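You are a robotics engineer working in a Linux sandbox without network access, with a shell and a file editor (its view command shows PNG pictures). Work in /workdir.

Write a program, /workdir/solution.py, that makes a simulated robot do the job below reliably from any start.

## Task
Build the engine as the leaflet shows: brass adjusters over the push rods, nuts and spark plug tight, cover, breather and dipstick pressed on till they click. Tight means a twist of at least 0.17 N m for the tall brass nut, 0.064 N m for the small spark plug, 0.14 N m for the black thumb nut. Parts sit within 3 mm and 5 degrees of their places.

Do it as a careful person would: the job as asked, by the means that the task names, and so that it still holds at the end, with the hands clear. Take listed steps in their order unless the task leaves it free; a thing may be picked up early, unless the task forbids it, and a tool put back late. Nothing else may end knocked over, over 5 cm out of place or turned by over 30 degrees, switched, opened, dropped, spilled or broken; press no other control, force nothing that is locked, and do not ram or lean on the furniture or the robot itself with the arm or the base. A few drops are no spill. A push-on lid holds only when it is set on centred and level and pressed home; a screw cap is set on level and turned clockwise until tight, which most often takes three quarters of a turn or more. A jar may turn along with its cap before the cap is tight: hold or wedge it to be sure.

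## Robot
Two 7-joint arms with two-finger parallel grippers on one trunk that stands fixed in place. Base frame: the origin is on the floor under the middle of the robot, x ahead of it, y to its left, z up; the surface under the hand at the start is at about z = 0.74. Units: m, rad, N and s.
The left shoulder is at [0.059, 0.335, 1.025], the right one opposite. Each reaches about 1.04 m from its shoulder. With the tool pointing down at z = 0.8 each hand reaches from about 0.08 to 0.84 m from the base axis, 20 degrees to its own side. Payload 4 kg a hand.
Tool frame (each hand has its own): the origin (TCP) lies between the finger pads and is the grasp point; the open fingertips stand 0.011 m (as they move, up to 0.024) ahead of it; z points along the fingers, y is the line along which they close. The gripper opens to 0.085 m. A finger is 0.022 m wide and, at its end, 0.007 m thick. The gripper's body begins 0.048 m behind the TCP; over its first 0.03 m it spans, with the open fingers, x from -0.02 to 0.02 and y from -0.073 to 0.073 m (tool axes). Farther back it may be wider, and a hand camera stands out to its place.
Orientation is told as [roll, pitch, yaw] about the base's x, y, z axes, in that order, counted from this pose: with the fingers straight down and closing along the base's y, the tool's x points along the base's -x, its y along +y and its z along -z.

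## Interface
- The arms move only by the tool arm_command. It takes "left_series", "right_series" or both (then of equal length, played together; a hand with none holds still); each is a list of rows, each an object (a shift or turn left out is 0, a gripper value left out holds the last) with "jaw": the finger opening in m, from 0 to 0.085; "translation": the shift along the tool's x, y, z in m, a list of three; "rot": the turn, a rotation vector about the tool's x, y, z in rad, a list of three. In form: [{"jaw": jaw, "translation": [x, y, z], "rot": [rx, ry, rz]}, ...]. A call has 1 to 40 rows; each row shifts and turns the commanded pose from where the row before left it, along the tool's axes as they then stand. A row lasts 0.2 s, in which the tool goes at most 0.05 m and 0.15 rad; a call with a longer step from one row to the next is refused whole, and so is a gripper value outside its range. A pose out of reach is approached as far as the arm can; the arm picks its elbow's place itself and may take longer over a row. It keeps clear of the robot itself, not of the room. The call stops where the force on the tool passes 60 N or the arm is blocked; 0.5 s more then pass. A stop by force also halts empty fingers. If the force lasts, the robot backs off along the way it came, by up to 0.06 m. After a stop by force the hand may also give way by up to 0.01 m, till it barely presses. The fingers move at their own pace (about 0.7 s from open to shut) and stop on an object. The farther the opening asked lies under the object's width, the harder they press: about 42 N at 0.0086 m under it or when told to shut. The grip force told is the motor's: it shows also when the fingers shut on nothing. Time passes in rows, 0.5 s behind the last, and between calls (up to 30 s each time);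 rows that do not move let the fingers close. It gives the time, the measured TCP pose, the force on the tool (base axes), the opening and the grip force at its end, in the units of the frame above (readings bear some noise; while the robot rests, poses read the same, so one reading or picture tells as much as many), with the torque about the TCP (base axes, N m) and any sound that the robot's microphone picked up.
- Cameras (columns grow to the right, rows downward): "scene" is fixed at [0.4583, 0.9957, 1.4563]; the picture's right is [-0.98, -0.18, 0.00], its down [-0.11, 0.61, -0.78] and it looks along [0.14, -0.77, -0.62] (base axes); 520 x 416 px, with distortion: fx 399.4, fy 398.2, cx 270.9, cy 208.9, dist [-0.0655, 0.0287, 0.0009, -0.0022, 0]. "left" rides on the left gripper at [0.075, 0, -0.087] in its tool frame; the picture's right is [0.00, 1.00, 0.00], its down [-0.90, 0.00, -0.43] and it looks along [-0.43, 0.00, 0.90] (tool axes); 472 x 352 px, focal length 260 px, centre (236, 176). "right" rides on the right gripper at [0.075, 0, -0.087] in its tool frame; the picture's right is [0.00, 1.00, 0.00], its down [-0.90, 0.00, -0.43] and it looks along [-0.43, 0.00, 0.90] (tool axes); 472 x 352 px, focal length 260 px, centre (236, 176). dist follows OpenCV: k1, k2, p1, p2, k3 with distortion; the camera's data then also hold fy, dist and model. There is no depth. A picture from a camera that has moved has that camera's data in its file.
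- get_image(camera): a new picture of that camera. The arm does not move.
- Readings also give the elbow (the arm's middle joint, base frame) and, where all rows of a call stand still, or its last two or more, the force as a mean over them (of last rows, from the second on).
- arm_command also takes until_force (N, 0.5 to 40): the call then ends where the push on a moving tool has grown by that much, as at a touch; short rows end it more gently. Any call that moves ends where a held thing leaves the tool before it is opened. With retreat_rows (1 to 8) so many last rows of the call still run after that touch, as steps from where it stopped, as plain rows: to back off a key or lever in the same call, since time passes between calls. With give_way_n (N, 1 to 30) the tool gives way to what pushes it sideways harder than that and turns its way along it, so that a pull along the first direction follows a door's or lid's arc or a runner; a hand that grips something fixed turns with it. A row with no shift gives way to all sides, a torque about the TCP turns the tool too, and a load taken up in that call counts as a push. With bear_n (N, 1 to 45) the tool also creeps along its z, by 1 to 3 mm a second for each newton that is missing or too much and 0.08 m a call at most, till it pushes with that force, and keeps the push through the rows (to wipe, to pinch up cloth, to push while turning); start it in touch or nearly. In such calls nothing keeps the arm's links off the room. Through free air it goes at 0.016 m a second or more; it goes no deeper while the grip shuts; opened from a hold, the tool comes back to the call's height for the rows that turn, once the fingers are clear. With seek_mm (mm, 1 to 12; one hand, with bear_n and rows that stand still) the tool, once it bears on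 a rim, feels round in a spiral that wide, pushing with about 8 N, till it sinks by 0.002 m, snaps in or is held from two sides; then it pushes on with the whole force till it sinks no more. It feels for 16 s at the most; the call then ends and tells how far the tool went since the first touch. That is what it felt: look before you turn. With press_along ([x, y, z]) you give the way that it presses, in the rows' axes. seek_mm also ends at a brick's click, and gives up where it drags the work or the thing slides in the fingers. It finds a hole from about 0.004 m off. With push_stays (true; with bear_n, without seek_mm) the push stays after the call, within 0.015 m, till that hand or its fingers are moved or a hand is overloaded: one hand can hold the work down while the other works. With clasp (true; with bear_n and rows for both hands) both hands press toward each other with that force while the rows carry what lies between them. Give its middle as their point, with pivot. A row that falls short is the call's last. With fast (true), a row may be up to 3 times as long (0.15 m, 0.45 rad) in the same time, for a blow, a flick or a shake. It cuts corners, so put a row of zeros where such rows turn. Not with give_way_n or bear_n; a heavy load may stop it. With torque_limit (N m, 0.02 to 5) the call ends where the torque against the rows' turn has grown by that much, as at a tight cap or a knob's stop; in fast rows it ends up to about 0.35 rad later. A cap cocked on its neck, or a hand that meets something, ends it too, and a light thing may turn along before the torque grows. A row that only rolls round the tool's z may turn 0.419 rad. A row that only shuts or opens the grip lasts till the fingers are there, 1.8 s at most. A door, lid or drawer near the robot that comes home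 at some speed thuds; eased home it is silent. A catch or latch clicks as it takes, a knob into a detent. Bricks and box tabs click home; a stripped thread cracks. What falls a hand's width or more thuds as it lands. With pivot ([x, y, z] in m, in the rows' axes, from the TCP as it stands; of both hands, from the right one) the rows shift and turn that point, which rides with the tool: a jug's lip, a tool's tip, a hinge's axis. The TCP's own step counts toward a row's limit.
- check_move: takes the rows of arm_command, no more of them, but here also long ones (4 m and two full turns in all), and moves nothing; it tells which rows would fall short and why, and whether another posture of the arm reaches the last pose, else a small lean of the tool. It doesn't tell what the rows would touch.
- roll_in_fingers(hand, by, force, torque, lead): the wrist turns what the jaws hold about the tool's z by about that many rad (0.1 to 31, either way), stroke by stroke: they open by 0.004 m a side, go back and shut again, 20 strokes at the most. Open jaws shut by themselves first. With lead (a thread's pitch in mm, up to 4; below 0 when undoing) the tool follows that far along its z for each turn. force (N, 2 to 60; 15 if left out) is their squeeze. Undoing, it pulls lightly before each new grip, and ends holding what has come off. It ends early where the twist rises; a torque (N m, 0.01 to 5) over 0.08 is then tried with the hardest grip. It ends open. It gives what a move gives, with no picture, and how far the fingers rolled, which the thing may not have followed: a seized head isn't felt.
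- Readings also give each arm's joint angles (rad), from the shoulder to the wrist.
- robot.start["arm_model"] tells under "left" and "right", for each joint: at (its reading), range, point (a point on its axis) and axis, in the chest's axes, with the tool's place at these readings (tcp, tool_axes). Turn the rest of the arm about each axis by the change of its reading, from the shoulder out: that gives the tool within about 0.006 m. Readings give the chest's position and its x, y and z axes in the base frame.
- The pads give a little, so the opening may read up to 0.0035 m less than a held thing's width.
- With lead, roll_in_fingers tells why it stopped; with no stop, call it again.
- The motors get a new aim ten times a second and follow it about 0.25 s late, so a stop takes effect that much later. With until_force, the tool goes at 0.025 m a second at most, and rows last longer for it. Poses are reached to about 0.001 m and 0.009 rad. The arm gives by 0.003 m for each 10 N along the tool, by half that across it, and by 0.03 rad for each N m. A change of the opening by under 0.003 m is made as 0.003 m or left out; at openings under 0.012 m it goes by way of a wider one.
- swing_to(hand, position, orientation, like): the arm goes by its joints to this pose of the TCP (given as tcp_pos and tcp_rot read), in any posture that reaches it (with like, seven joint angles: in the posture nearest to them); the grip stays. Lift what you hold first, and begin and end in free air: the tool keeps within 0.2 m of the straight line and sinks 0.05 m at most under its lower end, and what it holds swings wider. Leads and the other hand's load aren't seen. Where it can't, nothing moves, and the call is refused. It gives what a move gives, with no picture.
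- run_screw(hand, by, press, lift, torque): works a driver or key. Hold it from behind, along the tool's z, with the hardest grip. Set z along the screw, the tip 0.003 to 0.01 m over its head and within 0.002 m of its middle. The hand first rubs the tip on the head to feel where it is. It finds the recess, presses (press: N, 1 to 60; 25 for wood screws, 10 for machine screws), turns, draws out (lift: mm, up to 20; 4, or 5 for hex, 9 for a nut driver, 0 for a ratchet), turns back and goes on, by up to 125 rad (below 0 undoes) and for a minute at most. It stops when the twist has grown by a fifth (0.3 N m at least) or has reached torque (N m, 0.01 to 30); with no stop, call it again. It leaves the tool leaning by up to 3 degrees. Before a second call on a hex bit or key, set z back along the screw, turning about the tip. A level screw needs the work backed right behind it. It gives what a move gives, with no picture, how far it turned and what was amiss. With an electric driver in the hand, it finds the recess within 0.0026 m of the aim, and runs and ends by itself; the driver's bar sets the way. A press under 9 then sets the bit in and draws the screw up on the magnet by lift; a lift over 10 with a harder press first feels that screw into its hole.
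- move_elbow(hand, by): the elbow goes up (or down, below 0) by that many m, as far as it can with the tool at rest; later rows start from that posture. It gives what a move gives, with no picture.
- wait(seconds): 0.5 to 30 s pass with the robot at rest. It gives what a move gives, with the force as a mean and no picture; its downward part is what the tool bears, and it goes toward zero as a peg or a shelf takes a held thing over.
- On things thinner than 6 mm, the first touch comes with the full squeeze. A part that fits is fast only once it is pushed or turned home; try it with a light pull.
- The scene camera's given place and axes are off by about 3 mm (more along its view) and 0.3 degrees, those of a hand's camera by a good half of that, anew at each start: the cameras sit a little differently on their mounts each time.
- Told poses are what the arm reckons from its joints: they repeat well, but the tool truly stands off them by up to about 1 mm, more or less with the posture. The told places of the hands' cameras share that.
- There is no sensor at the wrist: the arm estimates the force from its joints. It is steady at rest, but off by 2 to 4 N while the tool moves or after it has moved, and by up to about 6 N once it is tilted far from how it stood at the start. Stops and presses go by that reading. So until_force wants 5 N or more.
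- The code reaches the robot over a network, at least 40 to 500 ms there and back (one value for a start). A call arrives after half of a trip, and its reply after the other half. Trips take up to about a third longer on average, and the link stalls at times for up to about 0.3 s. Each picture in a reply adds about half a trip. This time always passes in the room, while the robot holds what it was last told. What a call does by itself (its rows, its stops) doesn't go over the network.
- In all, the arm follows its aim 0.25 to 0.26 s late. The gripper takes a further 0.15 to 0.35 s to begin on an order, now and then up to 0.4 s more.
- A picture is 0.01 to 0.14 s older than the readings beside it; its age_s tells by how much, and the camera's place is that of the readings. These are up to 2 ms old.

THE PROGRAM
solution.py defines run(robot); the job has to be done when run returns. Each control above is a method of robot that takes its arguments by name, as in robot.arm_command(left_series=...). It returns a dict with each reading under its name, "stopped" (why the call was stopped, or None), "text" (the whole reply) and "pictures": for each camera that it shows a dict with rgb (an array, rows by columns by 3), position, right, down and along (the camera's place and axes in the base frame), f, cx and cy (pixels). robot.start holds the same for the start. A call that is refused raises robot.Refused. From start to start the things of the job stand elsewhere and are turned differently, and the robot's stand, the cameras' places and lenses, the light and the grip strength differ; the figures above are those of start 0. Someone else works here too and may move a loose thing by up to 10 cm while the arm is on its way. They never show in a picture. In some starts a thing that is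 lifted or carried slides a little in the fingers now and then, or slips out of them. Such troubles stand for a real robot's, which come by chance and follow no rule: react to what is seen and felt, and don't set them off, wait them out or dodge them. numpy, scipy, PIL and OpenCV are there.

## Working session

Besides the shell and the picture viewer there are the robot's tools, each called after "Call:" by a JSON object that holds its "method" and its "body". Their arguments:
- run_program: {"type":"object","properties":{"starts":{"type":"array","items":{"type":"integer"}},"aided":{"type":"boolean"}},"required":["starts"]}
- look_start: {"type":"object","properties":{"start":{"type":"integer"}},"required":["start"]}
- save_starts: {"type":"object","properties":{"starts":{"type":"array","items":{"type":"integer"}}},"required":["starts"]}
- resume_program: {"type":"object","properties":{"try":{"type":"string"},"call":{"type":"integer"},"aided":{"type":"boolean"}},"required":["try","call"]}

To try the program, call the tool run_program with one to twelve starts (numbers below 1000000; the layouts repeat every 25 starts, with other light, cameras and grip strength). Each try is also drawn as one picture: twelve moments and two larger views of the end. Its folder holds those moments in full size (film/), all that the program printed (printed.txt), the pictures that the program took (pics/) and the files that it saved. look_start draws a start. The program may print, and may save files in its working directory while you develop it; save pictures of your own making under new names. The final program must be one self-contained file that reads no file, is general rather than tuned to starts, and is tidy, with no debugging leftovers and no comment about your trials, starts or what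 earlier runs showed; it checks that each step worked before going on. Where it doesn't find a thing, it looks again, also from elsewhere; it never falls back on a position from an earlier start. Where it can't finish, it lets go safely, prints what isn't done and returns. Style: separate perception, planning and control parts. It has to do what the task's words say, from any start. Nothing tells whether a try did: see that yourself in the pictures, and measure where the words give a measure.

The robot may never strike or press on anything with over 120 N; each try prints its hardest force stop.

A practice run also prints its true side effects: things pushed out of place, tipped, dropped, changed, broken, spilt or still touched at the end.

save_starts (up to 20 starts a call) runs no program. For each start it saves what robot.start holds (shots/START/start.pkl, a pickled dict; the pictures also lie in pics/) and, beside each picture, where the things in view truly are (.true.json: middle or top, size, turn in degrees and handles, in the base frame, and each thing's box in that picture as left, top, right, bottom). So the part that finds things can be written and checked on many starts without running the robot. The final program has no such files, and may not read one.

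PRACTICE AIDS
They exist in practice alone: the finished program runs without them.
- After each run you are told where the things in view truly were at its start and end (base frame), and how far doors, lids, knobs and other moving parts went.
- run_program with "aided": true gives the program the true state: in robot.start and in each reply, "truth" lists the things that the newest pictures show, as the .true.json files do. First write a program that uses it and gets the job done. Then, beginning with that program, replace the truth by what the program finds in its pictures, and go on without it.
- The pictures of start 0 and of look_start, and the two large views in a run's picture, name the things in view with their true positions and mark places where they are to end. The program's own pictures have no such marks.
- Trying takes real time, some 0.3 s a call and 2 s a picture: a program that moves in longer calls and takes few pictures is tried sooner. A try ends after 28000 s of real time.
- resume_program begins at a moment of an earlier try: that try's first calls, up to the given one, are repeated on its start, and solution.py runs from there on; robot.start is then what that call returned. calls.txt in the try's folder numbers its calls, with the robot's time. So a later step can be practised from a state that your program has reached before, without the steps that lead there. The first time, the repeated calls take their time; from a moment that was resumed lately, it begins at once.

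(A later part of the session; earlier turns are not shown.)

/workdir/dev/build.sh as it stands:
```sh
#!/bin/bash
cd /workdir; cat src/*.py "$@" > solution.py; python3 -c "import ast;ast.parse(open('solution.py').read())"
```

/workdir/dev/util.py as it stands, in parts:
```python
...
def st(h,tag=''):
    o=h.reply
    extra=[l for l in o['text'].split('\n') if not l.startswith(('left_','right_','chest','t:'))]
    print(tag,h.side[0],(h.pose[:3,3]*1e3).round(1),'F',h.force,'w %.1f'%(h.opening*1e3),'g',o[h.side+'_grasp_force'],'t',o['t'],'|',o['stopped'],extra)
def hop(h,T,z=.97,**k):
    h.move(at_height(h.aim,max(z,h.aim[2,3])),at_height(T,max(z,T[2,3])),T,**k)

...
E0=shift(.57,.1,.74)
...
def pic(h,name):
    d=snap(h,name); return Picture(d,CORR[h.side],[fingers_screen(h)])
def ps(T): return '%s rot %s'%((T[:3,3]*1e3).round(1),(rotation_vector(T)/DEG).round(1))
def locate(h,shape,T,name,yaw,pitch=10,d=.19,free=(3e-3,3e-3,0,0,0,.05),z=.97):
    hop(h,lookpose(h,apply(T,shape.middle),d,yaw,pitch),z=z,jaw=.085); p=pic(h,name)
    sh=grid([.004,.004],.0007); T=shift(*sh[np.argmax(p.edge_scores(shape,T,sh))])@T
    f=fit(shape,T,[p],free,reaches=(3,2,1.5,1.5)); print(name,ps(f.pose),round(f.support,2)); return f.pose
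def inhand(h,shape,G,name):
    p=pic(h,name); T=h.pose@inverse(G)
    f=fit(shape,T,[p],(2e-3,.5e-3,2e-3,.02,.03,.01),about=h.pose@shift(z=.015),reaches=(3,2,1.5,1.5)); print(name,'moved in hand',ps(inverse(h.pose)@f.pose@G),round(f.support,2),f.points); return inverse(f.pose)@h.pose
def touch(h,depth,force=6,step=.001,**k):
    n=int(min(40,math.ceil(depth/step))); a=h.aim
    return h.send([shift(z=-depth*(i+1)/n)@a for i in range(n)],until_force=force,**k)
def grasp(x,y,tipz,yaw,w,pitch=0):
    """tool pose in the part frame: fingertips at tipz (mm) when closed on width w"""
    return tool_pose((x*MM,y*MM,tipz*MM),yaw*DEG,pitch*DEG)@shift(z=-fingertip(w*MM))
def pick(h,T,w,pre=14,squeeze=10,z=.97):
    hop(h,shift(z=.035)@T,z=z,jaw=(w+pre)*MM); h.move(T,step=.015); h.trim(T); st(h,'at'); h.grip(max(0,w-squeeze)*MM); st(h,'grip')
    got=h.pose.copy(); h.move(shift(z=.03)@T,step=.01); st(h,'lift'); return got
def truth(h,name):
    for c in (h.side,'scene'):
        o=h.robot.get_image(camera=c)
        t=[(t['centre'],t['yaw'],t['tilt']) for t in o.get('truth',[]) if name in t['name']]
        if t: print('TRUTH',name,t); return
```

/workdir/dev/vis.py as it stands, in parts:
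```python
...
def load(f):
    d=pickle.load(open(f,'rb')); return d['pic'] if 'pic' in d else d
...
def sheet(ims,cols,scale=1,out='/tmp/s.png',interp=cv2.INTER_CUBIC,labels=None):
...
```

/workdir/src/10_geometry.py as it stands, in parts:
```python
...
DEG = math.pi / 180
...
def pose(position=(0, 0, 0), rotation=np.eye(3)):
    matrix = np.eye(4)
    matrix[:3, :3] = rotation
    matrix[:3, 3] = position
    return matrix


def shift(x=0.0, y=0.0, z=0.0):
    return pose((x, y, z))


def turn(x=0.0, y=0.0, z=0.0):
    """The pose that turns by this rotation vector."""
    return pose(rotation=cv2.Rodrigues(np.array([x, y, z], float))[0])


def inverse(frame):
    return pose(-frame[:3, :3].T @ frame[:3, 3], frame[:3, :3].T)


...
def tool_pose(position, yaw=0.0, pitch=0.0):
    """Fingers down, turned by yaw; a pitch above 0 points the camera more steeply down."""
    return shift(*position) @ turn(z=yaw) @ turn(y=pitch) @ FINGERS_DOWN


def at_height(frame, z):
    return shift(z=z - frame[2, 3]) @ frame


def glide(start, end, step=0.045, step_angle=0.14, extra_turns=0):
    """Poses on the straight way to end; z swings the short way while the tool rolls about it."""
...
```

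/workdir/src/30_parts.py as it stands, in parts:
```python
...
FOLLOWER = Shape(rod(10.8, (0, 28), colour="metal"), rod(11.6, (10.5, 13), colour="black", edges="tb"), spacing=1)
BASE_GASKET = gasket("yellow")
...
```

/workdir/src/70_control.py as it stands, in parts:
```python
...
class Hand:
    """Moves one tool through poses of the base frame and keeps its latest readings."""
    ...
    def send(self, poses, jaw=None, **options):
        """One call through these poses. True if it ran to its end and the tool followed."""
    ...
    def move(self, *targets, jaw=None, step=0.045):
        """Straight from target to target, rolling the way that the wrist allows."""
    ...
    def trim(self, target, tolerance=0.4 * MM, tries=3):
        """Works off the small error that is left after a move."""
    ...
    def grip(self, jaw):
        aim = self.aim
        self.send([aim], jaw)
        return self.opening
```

```bash
cd /workdir; cat dev/vis.py dev/tools.py dev/ba.py listtruth.py; python listtruth.py 0; ls start0/pics shots/0 shots/0/pics
```

```text
import pickle,numpy as np,cv2,json,glob,os
from PIL import Image
def load(f):
    d=pickle.load(open(f,'rb')); return d['pic'] if 'pic' in d else d
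def loadpng(f):
    p={k:(np.array(v) if isinstance(v,list) else v) for k,v in json.load(open(f[:-4]+'.json')).items()}
    p['rgb']=np.array(Image.open(f).convert('RGB')); return p
def proj(p,P):
    d=np.asarray(P,float)-p['position']; z=d@p['along']
    return np.stack([p['cx']+p['f']*(d@p['right'])/z,p['cy']+p['f']*(d@p['down'])/z],-1)
def ray(p,u,v):
    return p['right']*(u-p['cx'])/p['f']+p['down']*(v-p['cy'])/p['f']+p['along']
def onz(p,u,v,z):
    d=ray(p,u,v); return p['position']+d*(z-p['position'][2])/d[2]
def sheet(ims,cols,scale=1,out='/tmp/s.png',interp=cv2.INTER_CUBIC,labels=None):
    ims=[cv2.resize(i,None,fx=scale,fy=scale,interpolation=interp) if scale!=1 else i.copy() for i in ims]
    h=max(i.shape[0] for i in ims); w=max(i.shape[1] for i in ims); rows=(len(ims)+cols-1)//cols
    W=np.zeros((h*rows,w*cols,3),np.uint8)
    for k,i in enumerate(ims):
        if i.ndim==2: i=np.dstack([i]*3)
        i=np.ascontiguousarray(i)
        if labels: cv2.putText(i,str(labels[k]),(3,14),0,.45,(255,255,0),1,cv2.LINE_AA)
        W[k//cols*h:k//cols*h+i.shape[0],k%cols*w:k%cols*w+i.shape[1]]=i
    Image.fromarray(W).save(out)
def tri(obs):
    A=np.zeros((3,3));b=np.zeros(3)
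    for p,(u,v) in obs:
        d=ray(p,u,v); d=d/np.linalg.norm(d); M=np.eye(3)-np.outer(d,d); A+=M; b+=M@p['position']
    P=np.linalg.solve(A,b)
    return P,[np.round(proj(p,P)-uv,1) for p,uv in obs]
def ortho(p,c,z,half,res=.0005,grid=None):
    n=int(round(2*half/res)); a=(np.arange(n)+.5)*res-half
    X,Y=np.meshgrid(c[0]-a,c[1]-a,indexing='ij')
    uv=proj(p,np.stack([X,Y,np.full_like(X,z)],-1)).astype(np.float32)
    im=cv2.remap(p['rgb'],uv[...,0],uv[...,1],cv2.INTER_CUBIC)
    if grid:
        for k in np.arange(-np.floor(half/grid),np.floor(half/grid)+1):
            i=int(round((half+k*grid)/res-.5))
            if 0<=i<n:
                im[i,::3]=(0,255,255) if k else (255,0,255); im[::3,i]=(0,255,255) if k else (255,0,255)
    return im
def plane(p,o,ex,ey,xr,yr,res=.00025,grid=.01,gain=1.):
    """view of plane o+x*ex+y*ey; x to the right, y up; grid labels in mm"""
    xs=np.arange(xr[0],xr[1],res); ys=np.arange(yr[1],yr[0],-res)
    X,Y=np.meshgrid(xs,ys)
    uv=proj(p,np.array(o)+X[...,None]*np.array(ex)+Y[...,None]*np.array(ey)).astype(np.float32)
    im=cv2.remap(p['rgb'],uv[...,0],uv[...,1],cv2.INTER_CUBIC)
    if gain!=1: im=(255*(im/255.)**(1/gain)).astype(np.uint8)
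    if grid:
        for k in np.arange(np.ceil(xr[0]/grid),xr[1]/grid):
            i=int(round((k*grid-xr[0])/res))
            if i<im.shape[1]:
                im[::4,i]=(0,255,255) if k else (255,0,255); cv2.putText(im,'%d'%round(k*grid*1e3),(i+1,im.shape[0]-3),0,.33,(255,255,0),1,cv2.LINE_AA)
        for k in np.arange(np.ceil(yr[0]/grid),yr[1]/grid):
            i=int(round((yr[1]-k*grid)/res))
            if i<im.shape[0]:
                im[i,::4]=(0,255,255) if k else (255,0,255); cv2.putText(im,'%d'%round(k*grid*1e3),(1,i-1),0,.33,(255,255,0),1,cv2.LINE_AA)
    return im
import sys,glob,pickle; sys.path.insert(0,'/workdir/dev')
from vis import sheet, load, loadpng, plane
def loadsrc(g,upto='99'):
    exec(compile(''.join(open(f).read() for f in sorted(glob.glob('/workdir/src/*.py')) if f.split('/')[-1][:2]<=upto),'src','exec'),g)
import numpy as np,cv2
def overlay(pic,items,scale=3,pad=12,box=None,gamma=1.):
    pts=[pic.outline(s,T)[1] for s,T in items]
    a=np.vstack(pts)
    if box is None:
        if len(a)==0: a=np.array([[0,0],pic.size])
        x0,y0=np.maximum(a.min(0)-pad,0).astype(int); x1,y1=np.minimum(a.max(0)+pad,pic.size).astype(int)
    else: x0,y0,x1,y1=box
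    im=(255*(pic.rgb[y0:y1,x0:x1]/255)**(1/gamma)).astype(np.uint8)
    if scale>50: scale=scale/max(im.shape[:2])
    im=cv2.resize(im,None,fx=scale,fy=scale,interpolation=cv2.INTER_CUBIC)
    for k,p in enumerate(pts):
        for u,v in p: cv2.circle(im,(int(((u-x0+.5)*scale-.5)*16),int(((v-y0+.5)*scale-.5)*16)),16,[(255,0,255),(0,255,255),(255,255,0)][k%3],-1,cv2.LINE_AA,4)
    return im
import sys; sys.path.insert(0,'/workdir/dev')
from tools import *
loadsrc(globals(),'40')
from scipy.optimize import least_squares
np.set_printoptions(suppress=True,linewidth=200)
CAM={'left':np.array([.0739,.0002,-.0884]),'right':np.array([.0754,.0013,-.087])}
_a=math.atan2(.4303,.9027); _N=np.array([[0,1,0],[-np.cos(_a),0,-np.sin(_a)],[-np.sin(_a),0,np.cos(_a)]]).T
def toolof(d,side): return Picture(d).camera@inverse(pose(CAM[side],_N))
def screen(d,side): return Thing(Shape(Solid((-14,14),(40,75),(-60,14)),Solid((-14,14),(-75,-40),(-60,14)),spacing=50),toolof(d,side))
def ba(views,params,build,init={},reaches=(5,4,3,2,2,1.5,1.5),fk=(.5e-3,1e-3)):
    """views: list of (data,side,camkey). params: {name:(init,sigma)}. build(p,view index,tool)-> list of (solid list,pose,key,occluded by fingers)"""
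    names=list(params); p0=np.array([params[n][0] for n in names],float); sg=np.array([params[n][1] for n in names],float)
    cams=sorted({v[2] for v in views}); n=len(names); x=np.zeros(n+6*len(cams)+6*len(views))
    for c,v in init.items():
        k=n+6*cams.index(c); x[k:k+6]=np.array(v)/[2,2,2,4,4,4]
    def P(x): return dict(zip(names,p0+sg*x[:n]))
    def C(x,i): k=n+6*cams.index(views[i][2]); return shift(*x[k:k+3]*2e-3)@turn(*x[k+3:k+6]*4e-3)
    def F(x,i): k=n+6*len(cams)+6*i; return shift(*x[k:k+3]*fk[0])@turn(*x[k+3:k+6]*fk[1])
    tools=[toolof(v[0],v[1]) for v in views]
    def pic(x,i):
        p=PICS[i]; p.camera=tools[i]@F(x,i)@pose(CAM[views[i][1]],_N)@C(x,i); p.eye=p.camera[:3,3]; p.to_camera=inverse(p.camera); return p
    PICS=[Picture(v[0]) for v in views]
    for reach in reaches:
        H=np.eye(len(x)); g=-x.copy(); stats=[]
        for i in range(len(views)):
            p=pic(x,i); items=build(P(x),i,tools[i]@F(x,i))
            alts=[build(P(x+.02*np.eye(len(x))[k]),i,tools[i]@F(x,i)) for k in range(n)]
            for j,(solids,T,key,occ) in enumerate(items):
                p=pic(x,i); p.screens=[screen(views[i][0],views[i][1])] if occ else []
                sh=Shape(*solids,spacing=1.5)
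                for m,s in enumerate(solids):
                    if not s.edges: continue
                    one=Shape(s,spacing=1.5); p=pic(x,i)
                    pts,px,nr=p.outline(one,T)
                    ok=~sh.hides(pts,apply(inverse(T),p.eye)); pts,px,nr=pts[ok],px[ok],nr[ok]
                    if len(pts)==0: continue
                    o,c=p.nearest_edges(px,nr,reach); J=np.zeros((len(pts),len(x))); loc=apply(s.to_local,pts)
                    for k in range(n):
                        s2=alts[k][j][0][m]; sc=np.where(s.half>0,s2.half/np.maximum(s.half,1e-9),1)
                        J[:,k]=np.sum((p.project(apply(alts[k][j][1]@s2.frame,loc*sc))-px)*nr,1)/.02
                    for k in list(range(n+6*cams.index(views[i][2]),n+6*cams.index(views[i][2])+6))+(list(range(n+6*len(cams)+6*i,n+6*len(cams)+6*i+6)) if occ else []):
                        J[:,k]=np.sum((pic(x+.02*np.eye(len(x))[k],i).project(apply(T,pts))-px)*nr,1)/.02
                    w=c/(1+(o/(.4*reach))**2)**2; H+=J.T*w@J; g+=J.T@(w*o); stats.append(np.c_[o,c])
        x=x+np.linalg.solve(H,g)
    sd=np.sqrt(np.diag(np.linalg.inv(H))); S=np.vstack(stats)
    print(' '.join('%s=%.2f(%.2f)'%(k,v,s) for (k,v),s in zip(P(x).items(),sd[:n]*sg)))
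    print('median |res|',np.median(abs(S[S[:,1]>.5,0])).round(3))
    for c in cams:
        k=n+6*cams.index(c); print(c,(x[k:k+3]*2).round(2),(x[k+3:k+6]*4).round(2))
    print('fk rms mm',np.sqrt(np.mean((x[n+6*len(cams):].reshape(-1,6)*np.repeat(fk,3)*1e3)**2,0)).round(2))
    out=[]
    for i in range(len(views)):
        p=pic(x,i); p.screens=[]; out.append((p,[(Shape(*it[0]),it[1]) for it in build(P(x),i,tools[i]@F(x,i))]))
    return P(x),out
SIDEWAYS=turn(x=math.pi/2)  # local z -> -y, local y -> z
def pads(p,w=85.1):
    h=w/2+p['pw']; out=[]
    for fr in (SIDEWAYS,turn(z=math.pi)@SIDEWAYS):
        out+=[Solid((-p['px'],p['px']),(p['tip']-45,p['tip']),(h,h+p['pb']),2.5,frame=fr,edges='tbs'),Solid((-p['px'],p['px']),(p['tip']-45,p['tip']),(h+p['pb'],h+p['pt']),2.5,frame=fr,edges='ts'),Solid((-14,14),(-60,p['tip']-35),(h-.5,h+30),frame=fr,edges='')]
    return out
PADP={'pw':(0,.5),'px':(11,.5),'tip':(10.5,1),'pt':(7.3,.5),'pb':(1.3,.3)}
import json,sys,pickle
for s in sys.argv[1:]:
    things={}
    for c in ['scene','left','right']:
        for t in json.load(open(f'shots/{s}/pics/000_{c}.true.json'))['things']:
            things[(t['name'],tuple(t['centre']))]=t
    st=pickle.load(open(f'shots/{s}/start.pkl','rb'))
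    print('== start',s,'scene cam',st['pictures']['scene']['position'],st['pictures']['scene']['f'],st['pictures']['left']['f'],st['pictures']['right']['f'], st['chest position'])
    for k in sorted(things):
        t=things[k]
        print('  ',t['name'],t['centre'],t['size'],t['yaw'],t['tilt'],t['foot_top_z'],{a:b for a,b in t.items() if a not in('name','centre','size','yaw','tilt','foot_top_z','box')} or '')
== start 0 scene cam [0.4583 0.9957 1.4563] 399.4 260.3 260.3 [0.0, -0.0001, 1.0247]
   black thumb nut [0.715, 0.002, 0.747] [0.021, 0.021, 0.014] -7.0 0 [0.74, 0.754] 
   blue breather [0.414, -0.179, 0.754] [0.029, 0.029, 0.029] -19.0 0 [0.74, 0.769] 
   cam follower [0.645, -0.145, 0.754] [0.012, 0.012, 0.028] 8.0 0 [0.74, 0.768] 
   copper head gasket [0.702, 0.474, 0.753] [0.104, 0.106, 0.002] -94.0 0 [0.752, 0.753] 
   cylinder barrel [0.387, 0.252, 0.768] [0.104, 0.106, 0.056] 81.0 0 [0.74, 0.796] 
   finned cylinder head [0.385, 0.512, 0.774] [0.104, 0.106, 0.069] 133.0 0 [0.74, 0.809] 
   push rod [0.7, -0.283, 0.791] [0.006, 0.006, 0.092] -90.0 0 [0.745, 0.837] 
   push rod [0.7, -0.241, 0.791] [0.006, 0.006, 0.092] -90.0 0 [0.745, 0.837] 
   red rocker cover [0.836, -0.054, 0.762] [0.048, 0.072, 0.044] 60.0 0 [0.74, 0.784] 
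   rocker assembly [0.574, -0.331, 0.756] [0.029, 0.049, 0.032] -54.0 0 [0.74, 0.772] 
   small spark plug [0.7, -0.199, 0.78] [0.018, 0.016, 0.066] -90.0 0 [0.747, 0.813] 
   tall brass nut [0.588, -0.218, 0.751] [0.022, 0.022, 0.03] 94.0 90 [0.74, 0.762] 
   tall brass nut [0.636, -0.405, 0.751] [0.022, 0.022, 0.03] -138.0 90 [0.74, 0.762] 
   tall brass nut [0.738, 0.092, 0.751] [0.022, 0.022, 0.03] -175.0 90 [0.74, 0.762] 
   tall brass nut [0.744, -0.042, 0.751] [0.022, 0.022, 0.03] -145.0 90 [0.74, 0.762] 
   yellow base gasket [0.696, 0.338, 0.753] [0.104, 0.106, 0.002] -87.0 0 [0.752, 0.753] 
shots/0:
pics
start.pkl

shots/0/pics:
000_left.json
000_left.png
000_left.true.json
000_right.json
000_right.png
000_right.true.json
000_scene.json
000_scene.png
000_scene.true.json

start0/pics:
000_left.json
000_left.png
000_right.json
000_right.png
000_scene.json
000_scene.png
```

View /workdir/start0/pics/000_scene.png

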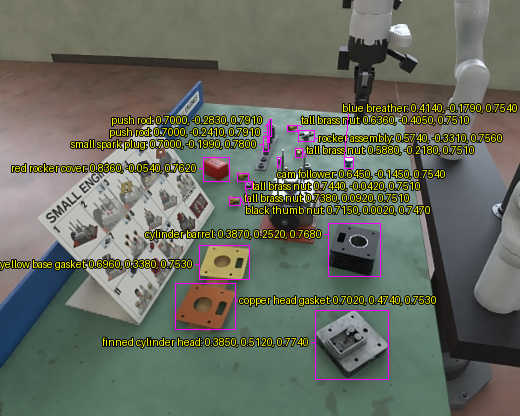

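```bash
cd /workdir; ls runs/004_start0 runs/008_start0 runs/009_start0 runs/003_start0; python -c "
import sys; sys.path.insert(0,'dev')
from vis import *
fs=sorted(glob.glob('runs/004_start0/*.pkl'))
ims=[load(f)['rgb'] for f in fs]
sheet(ims,6,.62,labels=[os.path.basename(f)[:-4] for f in fs])
"
```

```text
runs/003_start0:
calls.txt
eng_0.pkl
eng_1.pkl
eng_2.pkl
eng_3.pkl
eng_4.pkl
eng_5.pkl
film
film.png
leaf_0_0.pkl
leaf_0_1.pkl
leaf_0_2.pkl
leaf_1_0.pkl
leaf_1_1.pkl
leaf_1_2.pkl
leaf_2_0.pkl
leaf_2_1.pkl
leaf_2_2.pkl
leaf_all.pkl
pics
printed.txt
solution.py

runs/004_start0:
barrel_0.pkl
barrel_1.pkl
breather_0.pkl
breather_1.pkl
calls.txt
cover.pkl
dip_0.pkl
eng_0.pkl
eng_1.pkl
eng_2.pkl
eng_3.pkl
eng_4.pkl
film
film.png
follower_0.pkl
gask_0.pkl
gask_1.pkl
head_0.pkl
head_1.pkl
nut_0.pkl
nut_1.pkl
pics
printed.txt
rack_0.pkl
rack_1.pkl
rocker_0.pkl
rocker_1.pkl
solution.py

runs/008_start0:
barrel_0.pkl
barrel_1.pkl
calls.txt
film
film.png
gask2_0.pkl
gask_0.pkl
gask_1.pkl
grip_0.pkl
grip_1.pkl
grip_2.pkl
grip_3.pkl
grip_4.pkl
head_0.pkl
head_1.pkl
head_2.pkl
head_3.pkl
own_0.pkl
own_1.pkl
own_2.pkl
own_3.pkl
own_4.pkl
pics
printed.txt
solution.py

runs/009_start0:
calls.txt
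film
film.png
fol0.pkl
fol1.pkl
fold0.pkl
folh0.pkl
folh1.pkl
folo0.pkl
pics
printed.txt
solution.py
```

View /tmp/s.png

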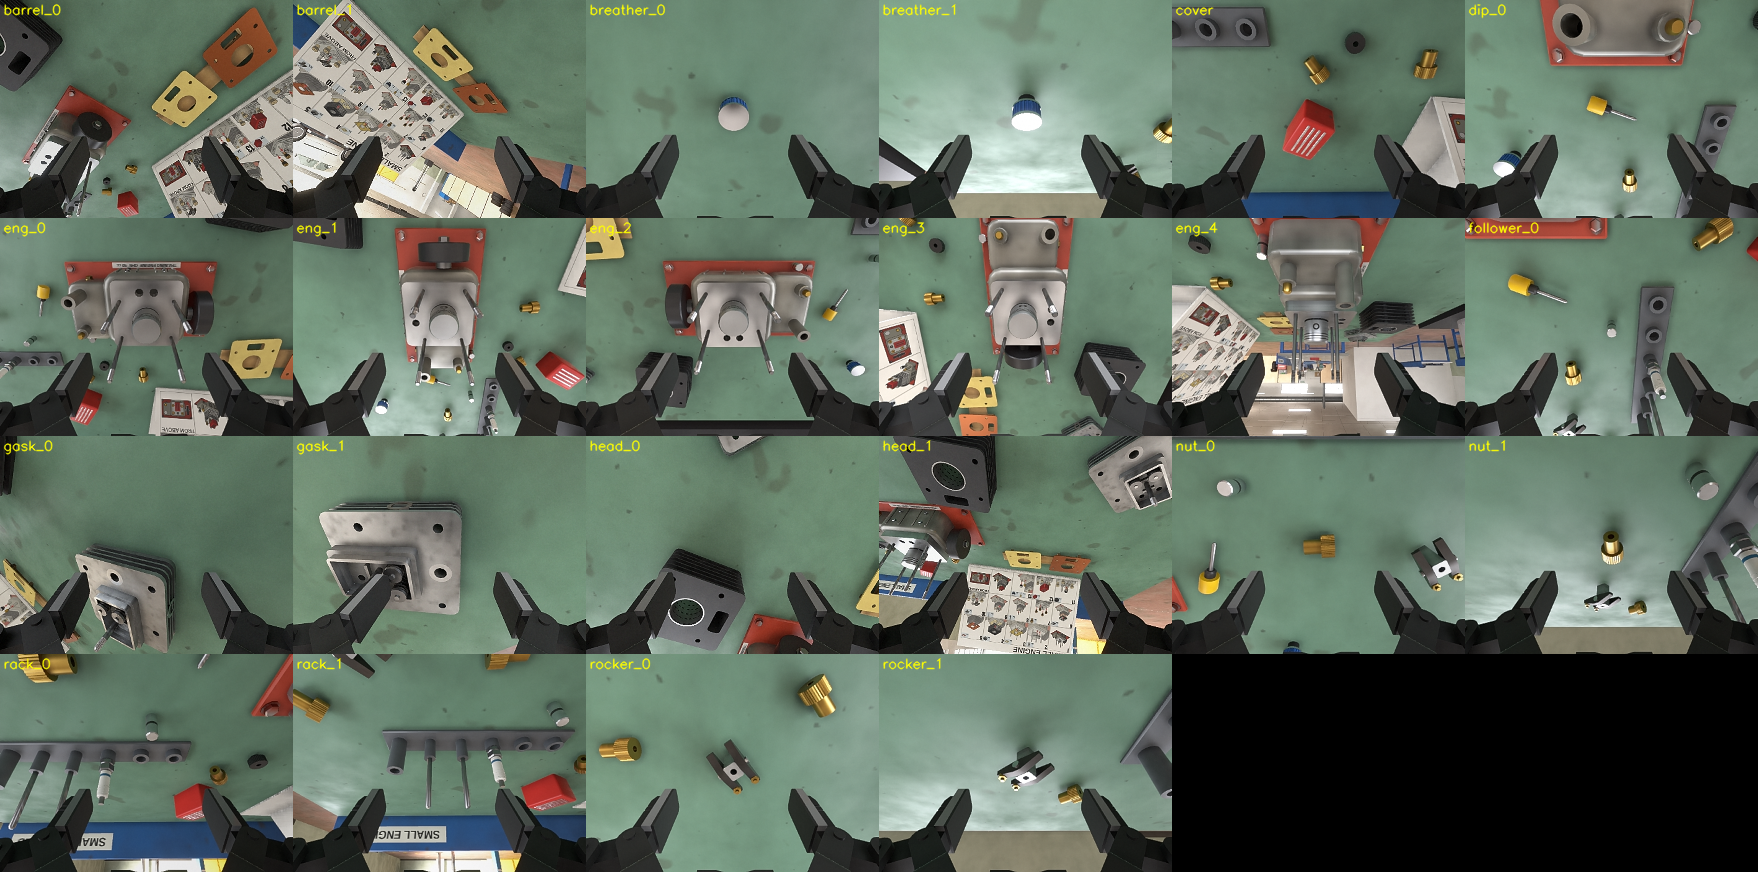

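```bash
cd /workdir; python -c "
import sys; sys.path.insert(0,'dev')
from vis import *
fs=[f for f in sorted(glob.glob('runs/008_start0/*.pkl')) if 'own' not in f and 'grip' not in f]
ims=[(255*(load(f)['rgb']/255.)**.75).astype(np.uint8) for f in fs]
sheet(ims,3,1.2,labels=[os.path.basename(f)[:-4] for f in fs])
"
```

```text
(no output)
```

View /tmp/s.png

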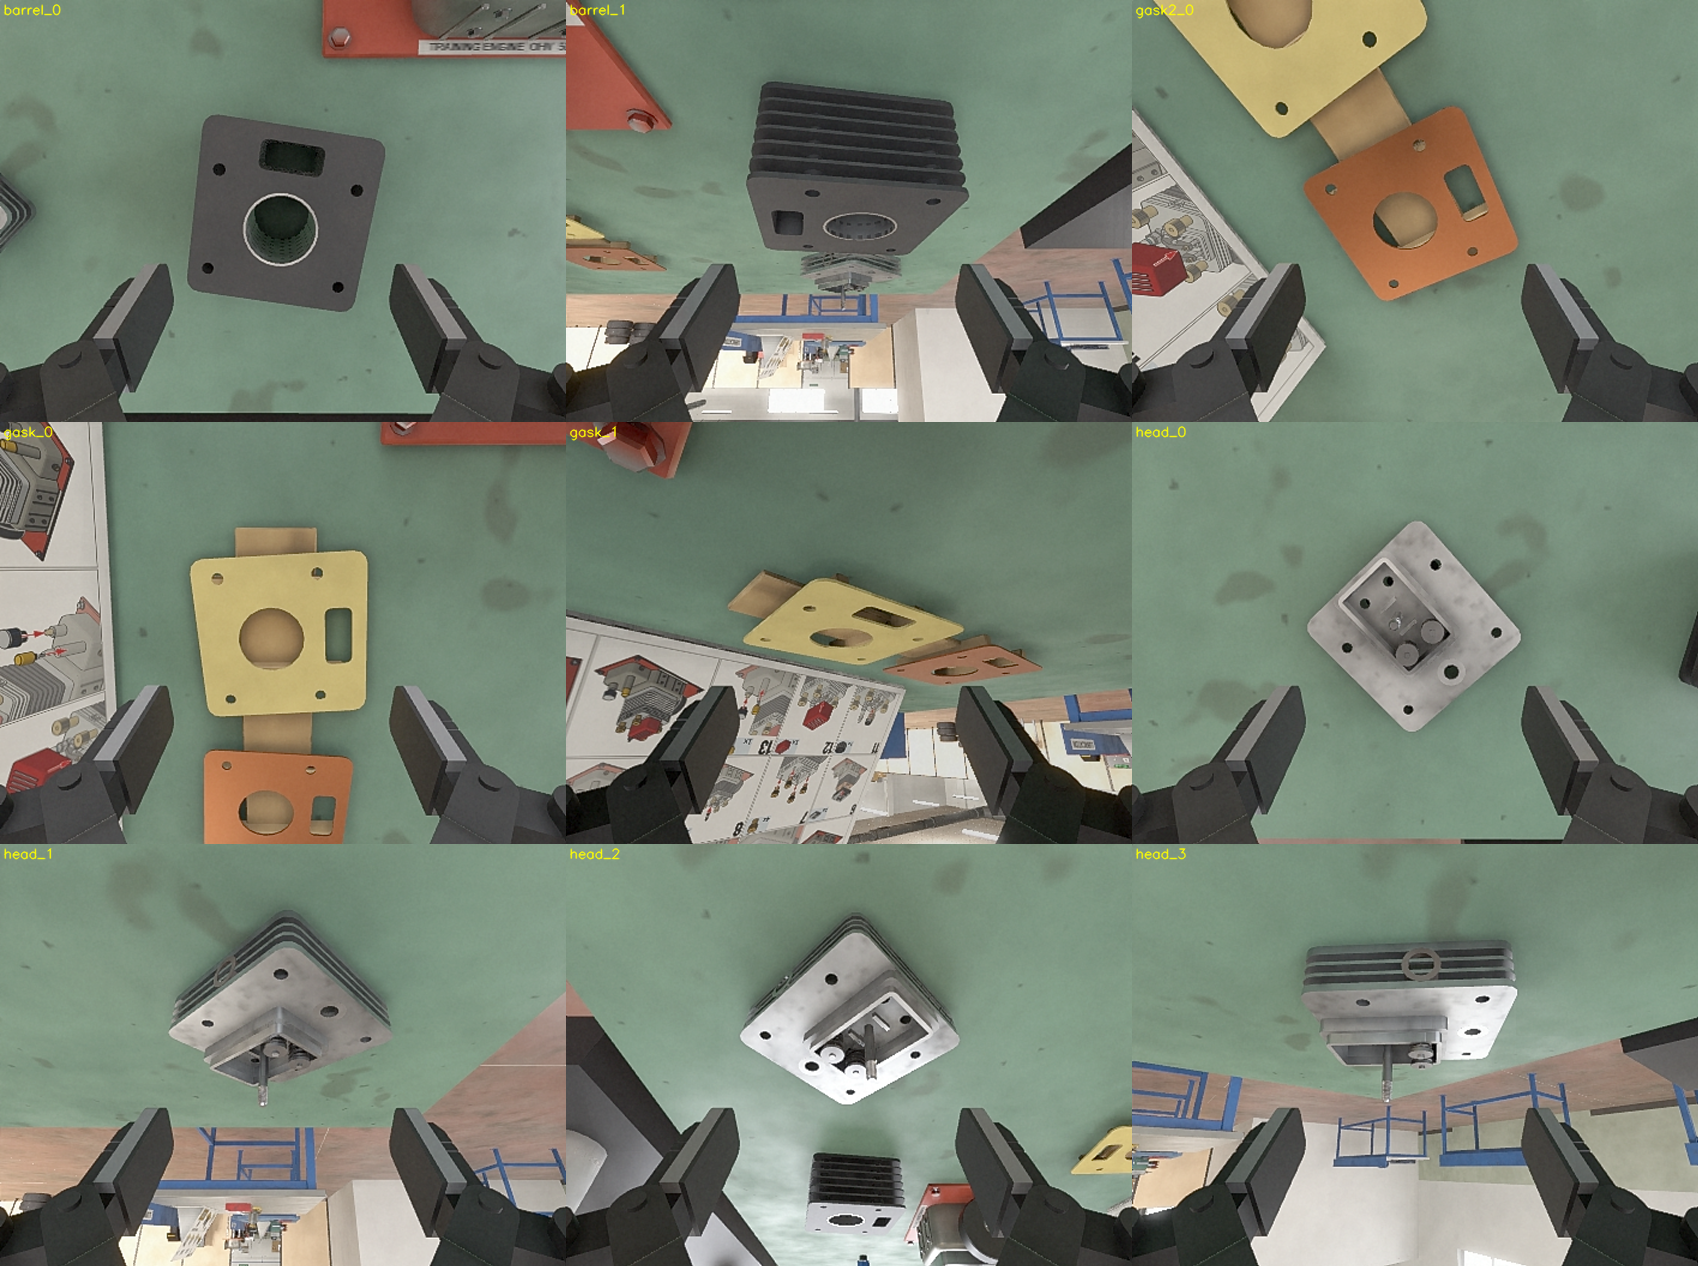

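```bash
cd /workdir; cat runs/009_start0/calls.txt | cut -c1-170; cat runs/009_start0/printed.txt | cut -c1-250; python - <<'E'
import pickle
s=pickle.load(open('shots/0/start.pkl','rb')); print(s.keys())
E
```

```text
1 3.2 s arm_command
2 7.5 s arm_command
3 7.6 s get_image
4 10.4 s arm_command
5 11.9 s arm_command
6 12.9 s arm_command
7 14.0 s arm_command
8 15.1 s arm_command
9 16.5 s arm_command
10 18.2 s arm_command
11 19.5 s arm_command
12 19.7 s get_image
13 22.9 s arm_command
14 24.3 s arm_command
15 25.4 s arm_command
16 26.5 s arm_command
17 27.5 s arm_command
18 27.7 s get_image
19 33.6 s arm_command
20 34.9 s arm_command
21 36.5 s arm_command
22 36.7 s get_image
23 37.0 s get_image
24 42.1 s arm_command
25 42.3 s get_image
26 44.9 s arm_command
27 46.3 s arm_command
28 47.4 s arm_command
29 48.5 s arm_command
30 49.6 s arm_command
31 50.9 s arm_command
32 52.5 s arm_command
33 53.8 s arm_command
34 54.0 s get_image
35 55.4 s arm_command
fol0 [ 644.6 -144.8  740. ] rot [0. 0. 0.] 0.51
at r [ 644.6 -145.3  781.7] F [0.7 0.6 0.3] w 21.1 g 0.1 t 15.1 | None ["right joints allow a turn about the tool's z of: [4.887, -2.269]"]
grip r [ 644.9 -145.3  782.7] F [0.7 1.3 1.6] w 11.8 g 41.3 t 16.5 | None ["right joints allow a turn about the tool's z of: [4.887, -2.269]"]
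lift r [ 644.6 -145.4  812.7] F [1.  0.3 0.8] w 11.8 g 42.1 t 18.2 | None ["right joints allow a turn about the tool's z of: [4.887, -2.269]"]
folh0 moved in hand [-0.4  0.4  0. ] rot [ 0.6  0.1 -0. ] 0.62 139
over r [526.5 109.7 864.7] F [0.1 0.7 0.4] w 11.8 g 42.3 t 27.5 | None ["right joints allow a turn about the tool's z of: [4.189, -2.618]"]
touch r [526.6 110.6 845.6] F [-0.2  1.2  0.9] w 11.8 g 41.7 t 33.6 | stopped in row 24 (right hand): the force on the tool changed by as much as was asked; the commanded pose now lies on the row's line, as far along as the tool got ["right joints al
foot z 0.06289410949504848
open r [526.7 110.6 845.6] F [0.5 0.8 0.1] w 17.8 g 0.1 t 34.9 | None ["right joints allow a turn about the tool's z of: [4.189, -2.618]"]
TRUTH follower [([0.527, 0.11, 0.817], 7.0, 1), ([0.632, -0.007, 0.76], -44.0, 0)]
fol1 [632.4  -6.9 746. ] rot [0. 0. 0.] 0.57
at r [635.8  -6.7 788. ] F [0.2 1.1 0.7] w 21.1 g 0.0 t 49.6 | None ["right joints allow a turn about the tool's z of: [2.967, -4.014]"]
grip r [636.   -6.6 788.3] F [0.3 1.1 0.8] w 11.8 g 41.5 t 50.9 | None ["right joints allow a turn about the tool's z of: [2.967, -4.014]"]
lift r [636.   -6.5 817.8] F [0.8 0.2 0.4] w 11.8 g 42.0 t 52.5 | None ["right joints allow a turn about the tool's z of: [2.793, -3.84]"]
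folh1 moved in hand [ 0.  -0.9  0.1] rot [-1.2  0.5  0. ] 0.6 139
Traceback (most recent call last):
  File "solution.py", line 724, in run
    hop(R,shift(z=.02)@T); R.move(T,step=.01); R.trim(T); st(R,'over'); pic(R,f'folo{k}')
    ~~~^^^^^^^^^^^^^^^^^^
  File "solution.py", line 680, in hop
    h.move(at_height(h.aim,max(z,h.aim[2,3])),at_height(T,max(z,T[2,3])),T,**k)
    ~~~~~~^^^^^^^^^^^^^^^^^^^^^^^^^^^^^^^^^^^^^^^^^^^^^^^^^^^^^^^^^^^^^^^^^^^^^
  File "solution.py", line 648, in move
    self.follow(poses, jaw)
    ~~~~~~~~~~~^^^^^^^^^^^^
  File "solution.py", line 636, in follow
    raise Trouble(f"the {self.side} arm fell short: {self.reply['stopped']}")
<run_path>.Trouble: the right arm fell short: stopped in row 4 (right hand): the held thing left the tool; the commanded pose is now the measured one
dict_keys(['stopped', 'text', 't', 'left_tcp_pos', 'left_tcp_rot', 'left_contact_force', 'left_wrist_torque', 'left_grip_width', 'left_grasp_force', 'left_joint angles', 'left_elbow', 'right_tcp_pos', 'right_tcp_rot', 'right_contact_force', 'right_wrist_torque', 'right_grip_width', 'right_grasp_force', 'right_joint angles', 'right_elbow', 'chest position', 'chest axes', 'pictures', 'arm_model'])
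```

```bash
cd /workdir; cat >> dev/util.py <<'E'
def hands(robot):
    if 'arm_model' not in robot.start or 'chest position' not in robot.start or 'left_tcp_pos' not in robot.start:
        o=robot.wait(seconds=.5); s=pickle.load(open('/workdir/shots/0/start.pkl','rb'))
        robot.start={**s,**o,'arm_model':s['arm_model']}
    return Hand(robot,'left'),Hand(robot,'right')
def place(h,shape,G,seat,name,above,force=6,z=.99,extra=.004,look=True,step=.002):
    """above: height of the part over its seat at which the way in begins"""
    hop(h,shift(z=above+.012)@seat@G,z=z)
    if look: G=inhand(h,shape,G,name+'h')
    T=shift(z=above+.002)@seat@G; h.move(T,step=.01); h.trim(T); st(h,'over'); pic(h,name+'o')
    left=above+.002+extra
    while left>1e-4:
        d=min(left,40*step); left-=d
        if not touch(h,d,force,step): break
    st(h,'touch'); print(name,'at',ps(inverse(seat)@h.pose@inverse(G))); return G
E
cat > dev/ex5.py <<'E'
def run(robot):
    L,R=hands(robot)
    L.move(tool_pose([.35,.45,1.05],90*DEG))
    for k,(F,gy) in enumerate([(shift(.645,-.145,.74),-90),(shift(.632,-.007,.746),-180)]):
        F=locate(R,FOLLOWER,F,f'fol{k}',gy,0,.17 if k==0 else .2,free=(3e-3,3e-3,0,0,0,0))
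        G=grasp(0,0,20,gy,11)
        got=pick(R,F@G,11,pre=10); G=inverse(F)@got
        G=turn(z=(-90-gy)*DEG)@G
        place(R,FOLLOWER,G,E0@shift(-.043,.0105*(1,-1)[k],.063),f'fol{k}',.017,look=False)
        R.grip(.018); R.move(at_height(R.aim,.97)); truth(R,'follower')
    R.move(tool_pose([.4,-.35,1.05],-90*DEG))
    P=locate(L,BASE_GASKET,shift(.703,.338,.752)@turn(z=3*DEG),'g0',90)
    # one finger in the window, one at the near edge
    G=grasp(-55.6,0,-3,90,9)
    got=pick(L,P@G,9,pre=8,squeeze=3); G=inverse(P)@got
    L.move(at_height(L.aim,.9)); st(L); inhand(L,BASE_GASKET,G,'gh0'); truth(L,'yellow')
    place(L,BASE_GASKET,G,E0@shift(z=.08),'g',.097,extra=-.016)
    pic(L,'gin'); L.grip(.014); st(L); L.move(at_height(L.aim,.99)); truth(L,'yellow')
E
dev/build.sh dev/util.py dev/ex5.py
```

```text
(no output)
```

Call:
{"method": "run_program", "body": {"starts": [0], "aided": true}}

```text
start 0: the program crashed; ended at 80 s after 47 calls; force stops 0; side effects: none; picture: runs/010_start0/film.png
truly, at the start (base frame, m): cam follower middle [0.645, -0.145, 0.754], turned 8.0 degrees; push rod middle [0.7, -0.241, 0.791], turned -90.0 degrees; push rod middle [0.7, -0.283, 0.791], turned -90.0 degrees; yellow base gasket middle [0.696, 0.338, 0.753], turned -87.0 degrees; cylinder barrel middle [0.387, 0.252, 0.768], turned 81.0 degrees; copper head gasket middle [0.702, 0.474, 0.753], turned -94.0 degrees; finned cylinder head middle [0.385, 0.512, 0.774], turned 133.0 degrees; rocker assembly middle [0.574, -0.331, 0.756], turned -54.0 degrees; tall brass nut middle [0.588, -0.218, 0.751], turned 94.0 degrees; tall brass nut middle [0.744, -0.042, 0.751], turned -145.0 degrees; tall brass nut middle [0.636, -0.405, 0.751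], turned -138.0 degrees; tall brass nut middle [0.738, 0.092, 0.751], turned -175.0 degrees; small spark plug middle [0.7, -0.199, 0.78], turned -90.0 degrees; black thumb nut middle [0.715, 0.002, 0.747], turned -7.0 degrees; red rocker cover middle [0.836, -0.054, 0.762], turned 60.0 degrees; blue breather middle [0.414, -0.179, 0.754], turned -19.0 degrees
truly, at the end (base frame, m): cam follower middle [0.527, 0.11, 0.817], turned 8.0 degrees; push rod middle [0.7, -0.283, 0.791], turned -90.0 degrees; yellow base gasket middle [0.695, 0.337, 0.753], turned -87.0 degrees; cylinder barrel middle [0.387, 0.252, 0.768], turned 81.0 degrees; copper head gasket middle [0.702, 0.474, 0.753], turned -94.0 degrees; finned cylinder head middle [0.385, 0.512, 0.774], turned 133.0 degrees; rocker assembly middle [0.574, -0.331, 0.756], turned -54.0 degrees; tall brass nut middle [0.588, -0.218, 0.751], turned 94.0 degrees; tall brass nut middle [0.636, -0.405, 0.751], turned -138.0 degrees; small spark plug middle [0.7, -0.199, 0.78], turned -90.0 degrees; red rocker cover middle [0.836, -0.054, 0.762], turned 60.0 degrees; blue breather middle [0.414, -0.179, 0.754], turned -19.0 degrees; leaflet middle [0.904, 0.324, 0.873], turned -95.0 degrees
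 the row's line, as far along as the tool got ["right joints allow a turn about the tool's z of: [4.189, -2.618]", "stopped in row 12 (right hand): the force on the tool changed by as much as was asked; the commanded pose now lies on the row's line, as far along as the tool got"]
fol0 at [ 0.5 -0.1  0.2] rot [-0.1  0.  -0.1]
TRUTH follower [([0.527, 0.11, 0.817], 8.0, 1), ([0.632, -0.007, 0.76], -44.0, 0)]
fol1 [632.5  -7.5 746. ] rot [0. 0. 0.] 0.62
at r [633.1  -7.6 789.8] F [ 2.7  1.4 -1.9] w 21.1 g 0.2 t 45.5 | None ["right joints allow a turn about the tool's z of: [2.967, -3.84]"]
grip r [633.1  -7.7 791. ] F [2.4 0.9 0.4] w 11.8 g 41.7 t 46.8 | None ["right joints allow a turn about the tool's z of: [2.967, -3.84]"]
lift r [631.6  -7.8 820. ] F [-0.9  1.6 -0.2] w 11.8 g 41.6 t 48.4 | None ["right joints allow a turn about the tool's z of: [2.793, -3.84]"]
over r [527.3  89.9 867.1] F [0.5 1.  0. ] w 11.8 g 41.9 t 56.5 | None ["right joints allow a turn about the tool's z of: [4.363, -2.618]"]
touch r [526.9  90.3 847.7] F [-0.5 -0.9  5.4] w 11.8 g 42.1 t 59.8 | None ["right joints allow a turn about the tool's z of: [4.363, -2.618]"]
fol1 at [-0.1  0.2 -0.3] rot [ 0.  -0.2 -0.3]
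TRUTH follower [([0.527, 0.11, 0.817], 8.0, 1), ([0.527, 0.089, 0.817], 46.0, 1)]
g0 [703.1 338.8 752. ] rot [0.  0.  3.1] 0.76
at l [647.3 335.9 773. ] F [-0.3  0.1 -0.4] w 16.3 g 0.0 t 77.1 | None ["left joints allow a turn about the tool's z of: [2.094, -5.236]"]
grip l [647.3 335.9 772.9] F [-0.5  0.4 -0.2] w 8.9 g 30.7 t 78.4 | None ["left joints allow a turn about the tool's z of: [2.094, -5.236]"]
Traceback (most recent call last):
  File "solution.py", line 740, in run
    got=pick(L,P@G,9,pre=8,squeeze=3); G=inverse(P)@got
  File "solution.py", line 705, in pick
    got=h.pose.copy(); h.move(shift(z=.03)@T,step=.01); st(h,'lift'); return got
                       ~~~~~~^^^^^^^^^^^^^^^^^^^^^^^^^
  File "solution.py", line 648, in move
    self.follow(poses, jaw)
    ~~~~~~~~~~~^^^^^^^^^^^^
  File "solution.py", line 636, in follow
    raise Trouble(f"the {self.side} arm fell short: {self.reply['stopped']}")
<run_path>.Trouble: the left arm fell short: stopped in row 5 (left hand): the held thing left the tool; the commanded pose is now the measured one
```

```bash
cd /workdir; tail -8 runs/010_start0/calls.txt; cut -c1-140 runs/010_start0/printed.txt | head -20
```

```text
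40 68.0 s arm_command
41 71.6 s arm_command
42 71.8 s get_image
43 74.6 s arm_command
44 76.1 s arm_command
45 77.1 s arm_command
46 78.4 s arm_command
47 80.1 s arm_command
fol0 [ 644.6 -144.9  740. ] rot [0. 0. 0.] 0.58
at r [ 644.7 -144.9  783.6] F [1.2 1.  1.5] w 21.1 g 0.0 t 15.1 | None ["right joints allow a turn about the tool's z of: [4.887, -2.269]"]
grip r [ 644.5 -144.5  783.8] F [1.3 1.2 1.6] w 11.8 g 42.2 t 16.6 | None ["right joints allow a turn about the tool's z of: [4.887, -2.269]
lift r [ 644.1 -144.5  814. ] F [0.9 0.6 1.2] w 11.8 g 42.0 t 18.3 | None ["right joints allow a turn about the tool's z of: [4.887, -2.269]
over r [527.  110.4 865.1] F [-0.2  0.7 -0.1] w 11.8 g 42.3 t 26.4 | None ["right joints allow a turn about the tool's z of: [4.189, -2.618]
touch r [527.4 110.9 847. ] F [-0.5  1.4  1.4] w 11.8 g 41.6 t 30.0 | stopped in row 12 (right hand): the force on the tool changed by as mu
fol0 at [ 0.5 -0.1  0.2] rot [-0.1  0.  -0.1]
TRUTH follower [([0.527, 0.11, 0.817], 8.0, 1), ([0.632, -0.007, 0.76], -44.0, 0)]
fol1 [632.5  -7.5 746. ] rot [0. 0. 0.] 0.62
at r [633.1  -7.6 789.8] F [ 2.7  1.4 -1.9] w 21.1 g 0.2 t 45.5 | None ["right joints allow a turn about the tool's z of: [2.967, -3.84]"]
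grip r [633.1  -7.7 791. ] F [2.4 0.9 0.4] w 11.8 g 41.7 t 46.8 | None ["right joints allow a turn about the tool's z of: [2.967, -3.84]"]
lift r [631.6  -7.8 820. ] F [-0.9  1.6 -0.2] w 11.8 g 41.6 t 48.4 | None ["right joints allow a turn about the tool's z of: [2.793, -3.84]"
over r [527.3  89.9 867.1] F [0.5 1.  0. ] w 11.8 g 41.9 t 56.5 | None ["right joints allow a turn about the tool's z of: [4.363, -2.618]"]
touch r [526.9  90.3 847.7] F [-0.5 -0.9  5.4] w 11.8 g 42.1 t 59.8 | None ["right joints allow a turn about the tool's z of: [4.363, -2.618
fol1 at [-0.1  0.2 -0.3] rot [ 0.  -0.2 -0.3]
TRUTH follower [([0.527, 0.11, 0.817], 8.0, 1), ([0.527, 0.089, 0.817], 46.0, 1)]
g0 [703.1 338.8 752. ] rot [0.  0.  3.1] 0.76
at l [647.3 335.9 773. ] F [-0.3  0.1 -0.4] w 16.3 g 0.0 t 77.1 | None ["left joints allow a turn about the tool's z of: [2.094, -5.236]"]
grip l [647.3 335.9 772.9] F [-0.5  0.4 -0.2] w 8.9 g 30.7 t 78.4 | None ["left joints allow a turn about the tool's z of: [2.094, -5.236]"]
Traceback (most recent call last):
```

View /workdir/runs/010_start0/film.png

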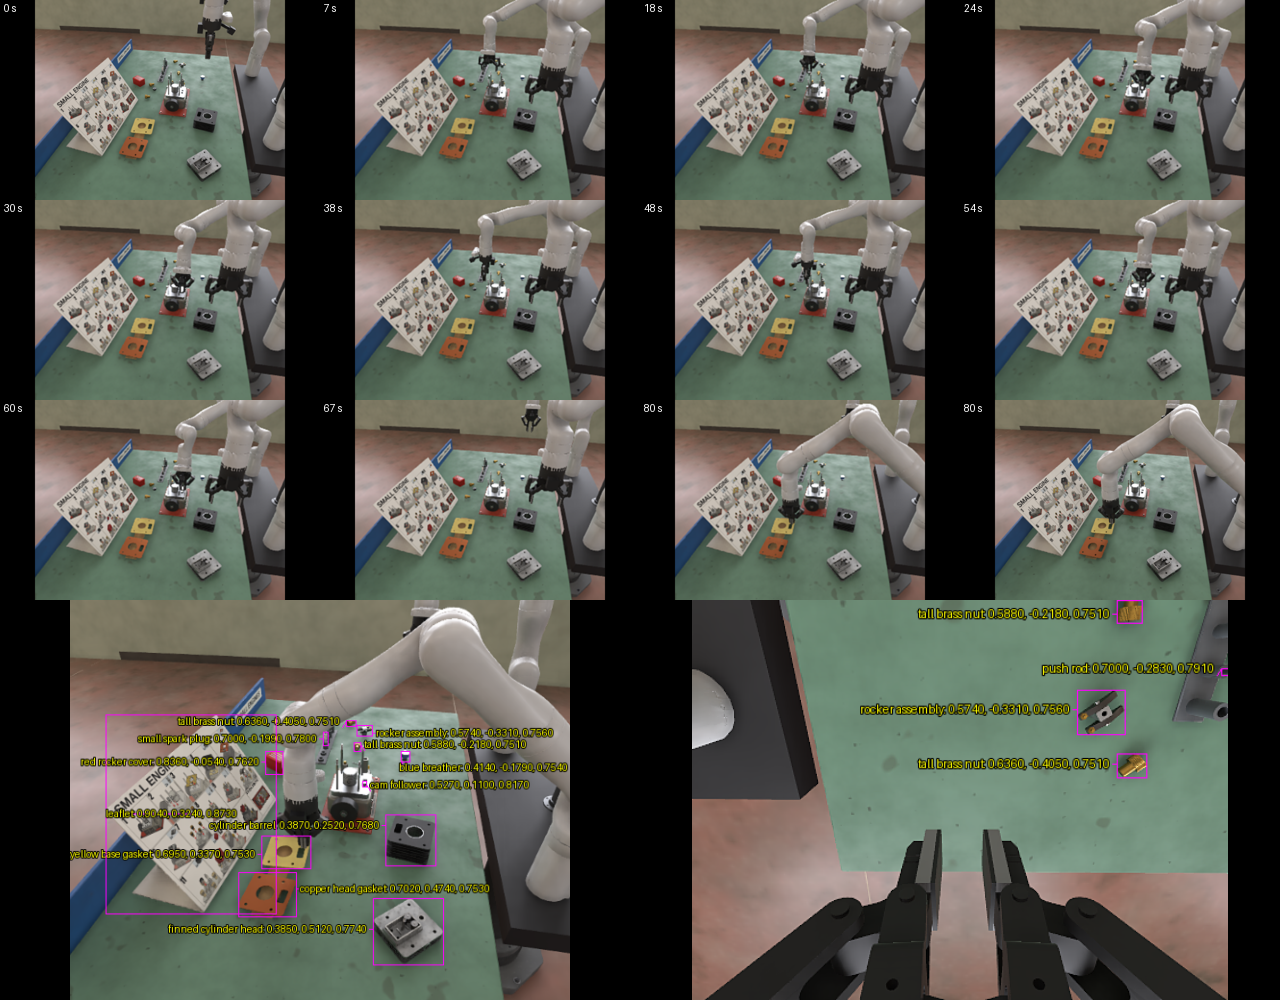

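```bash
cd /workdir; cat > dev/ex6.py <<'E'
def run(robot):
    L,R=hands(robot)
    P=shift(.7031,.3388,.752)@turn(z=3.1*DEG)
    G=grasp(-55.6,0,-7,90,9); T=P@G
    hop(L,shift(z=.035)@T,z=.85,jaw=.017); L.move(T,step=.015); L.trim(T); st(L,'at'); pic(L,'a0')
    L.grip(0); st(L,'grip'); pic(L,'a1'); G=inverse(P)@L.pose
    for k,dz in enumerate((.005,.015,.03,.06,.12)):
        ok=L.send(glide(L.aim,shift(z=dz)@T,.005)+[shift(z=dz)@T]); st(L,'lift'); inhand(L,BASE_GASKET,G,f'b{k}'); truth(L,'yellow')
        if not ok: return
E
sed -i "s/'|',o\['stopped'\],extra)/'|',[e[:150] for e in extra if 'joints allow' not in e])/" dev/util.py
dev/build.sh dev/util.py dev/ex6.py
```

```text
(no output)
```

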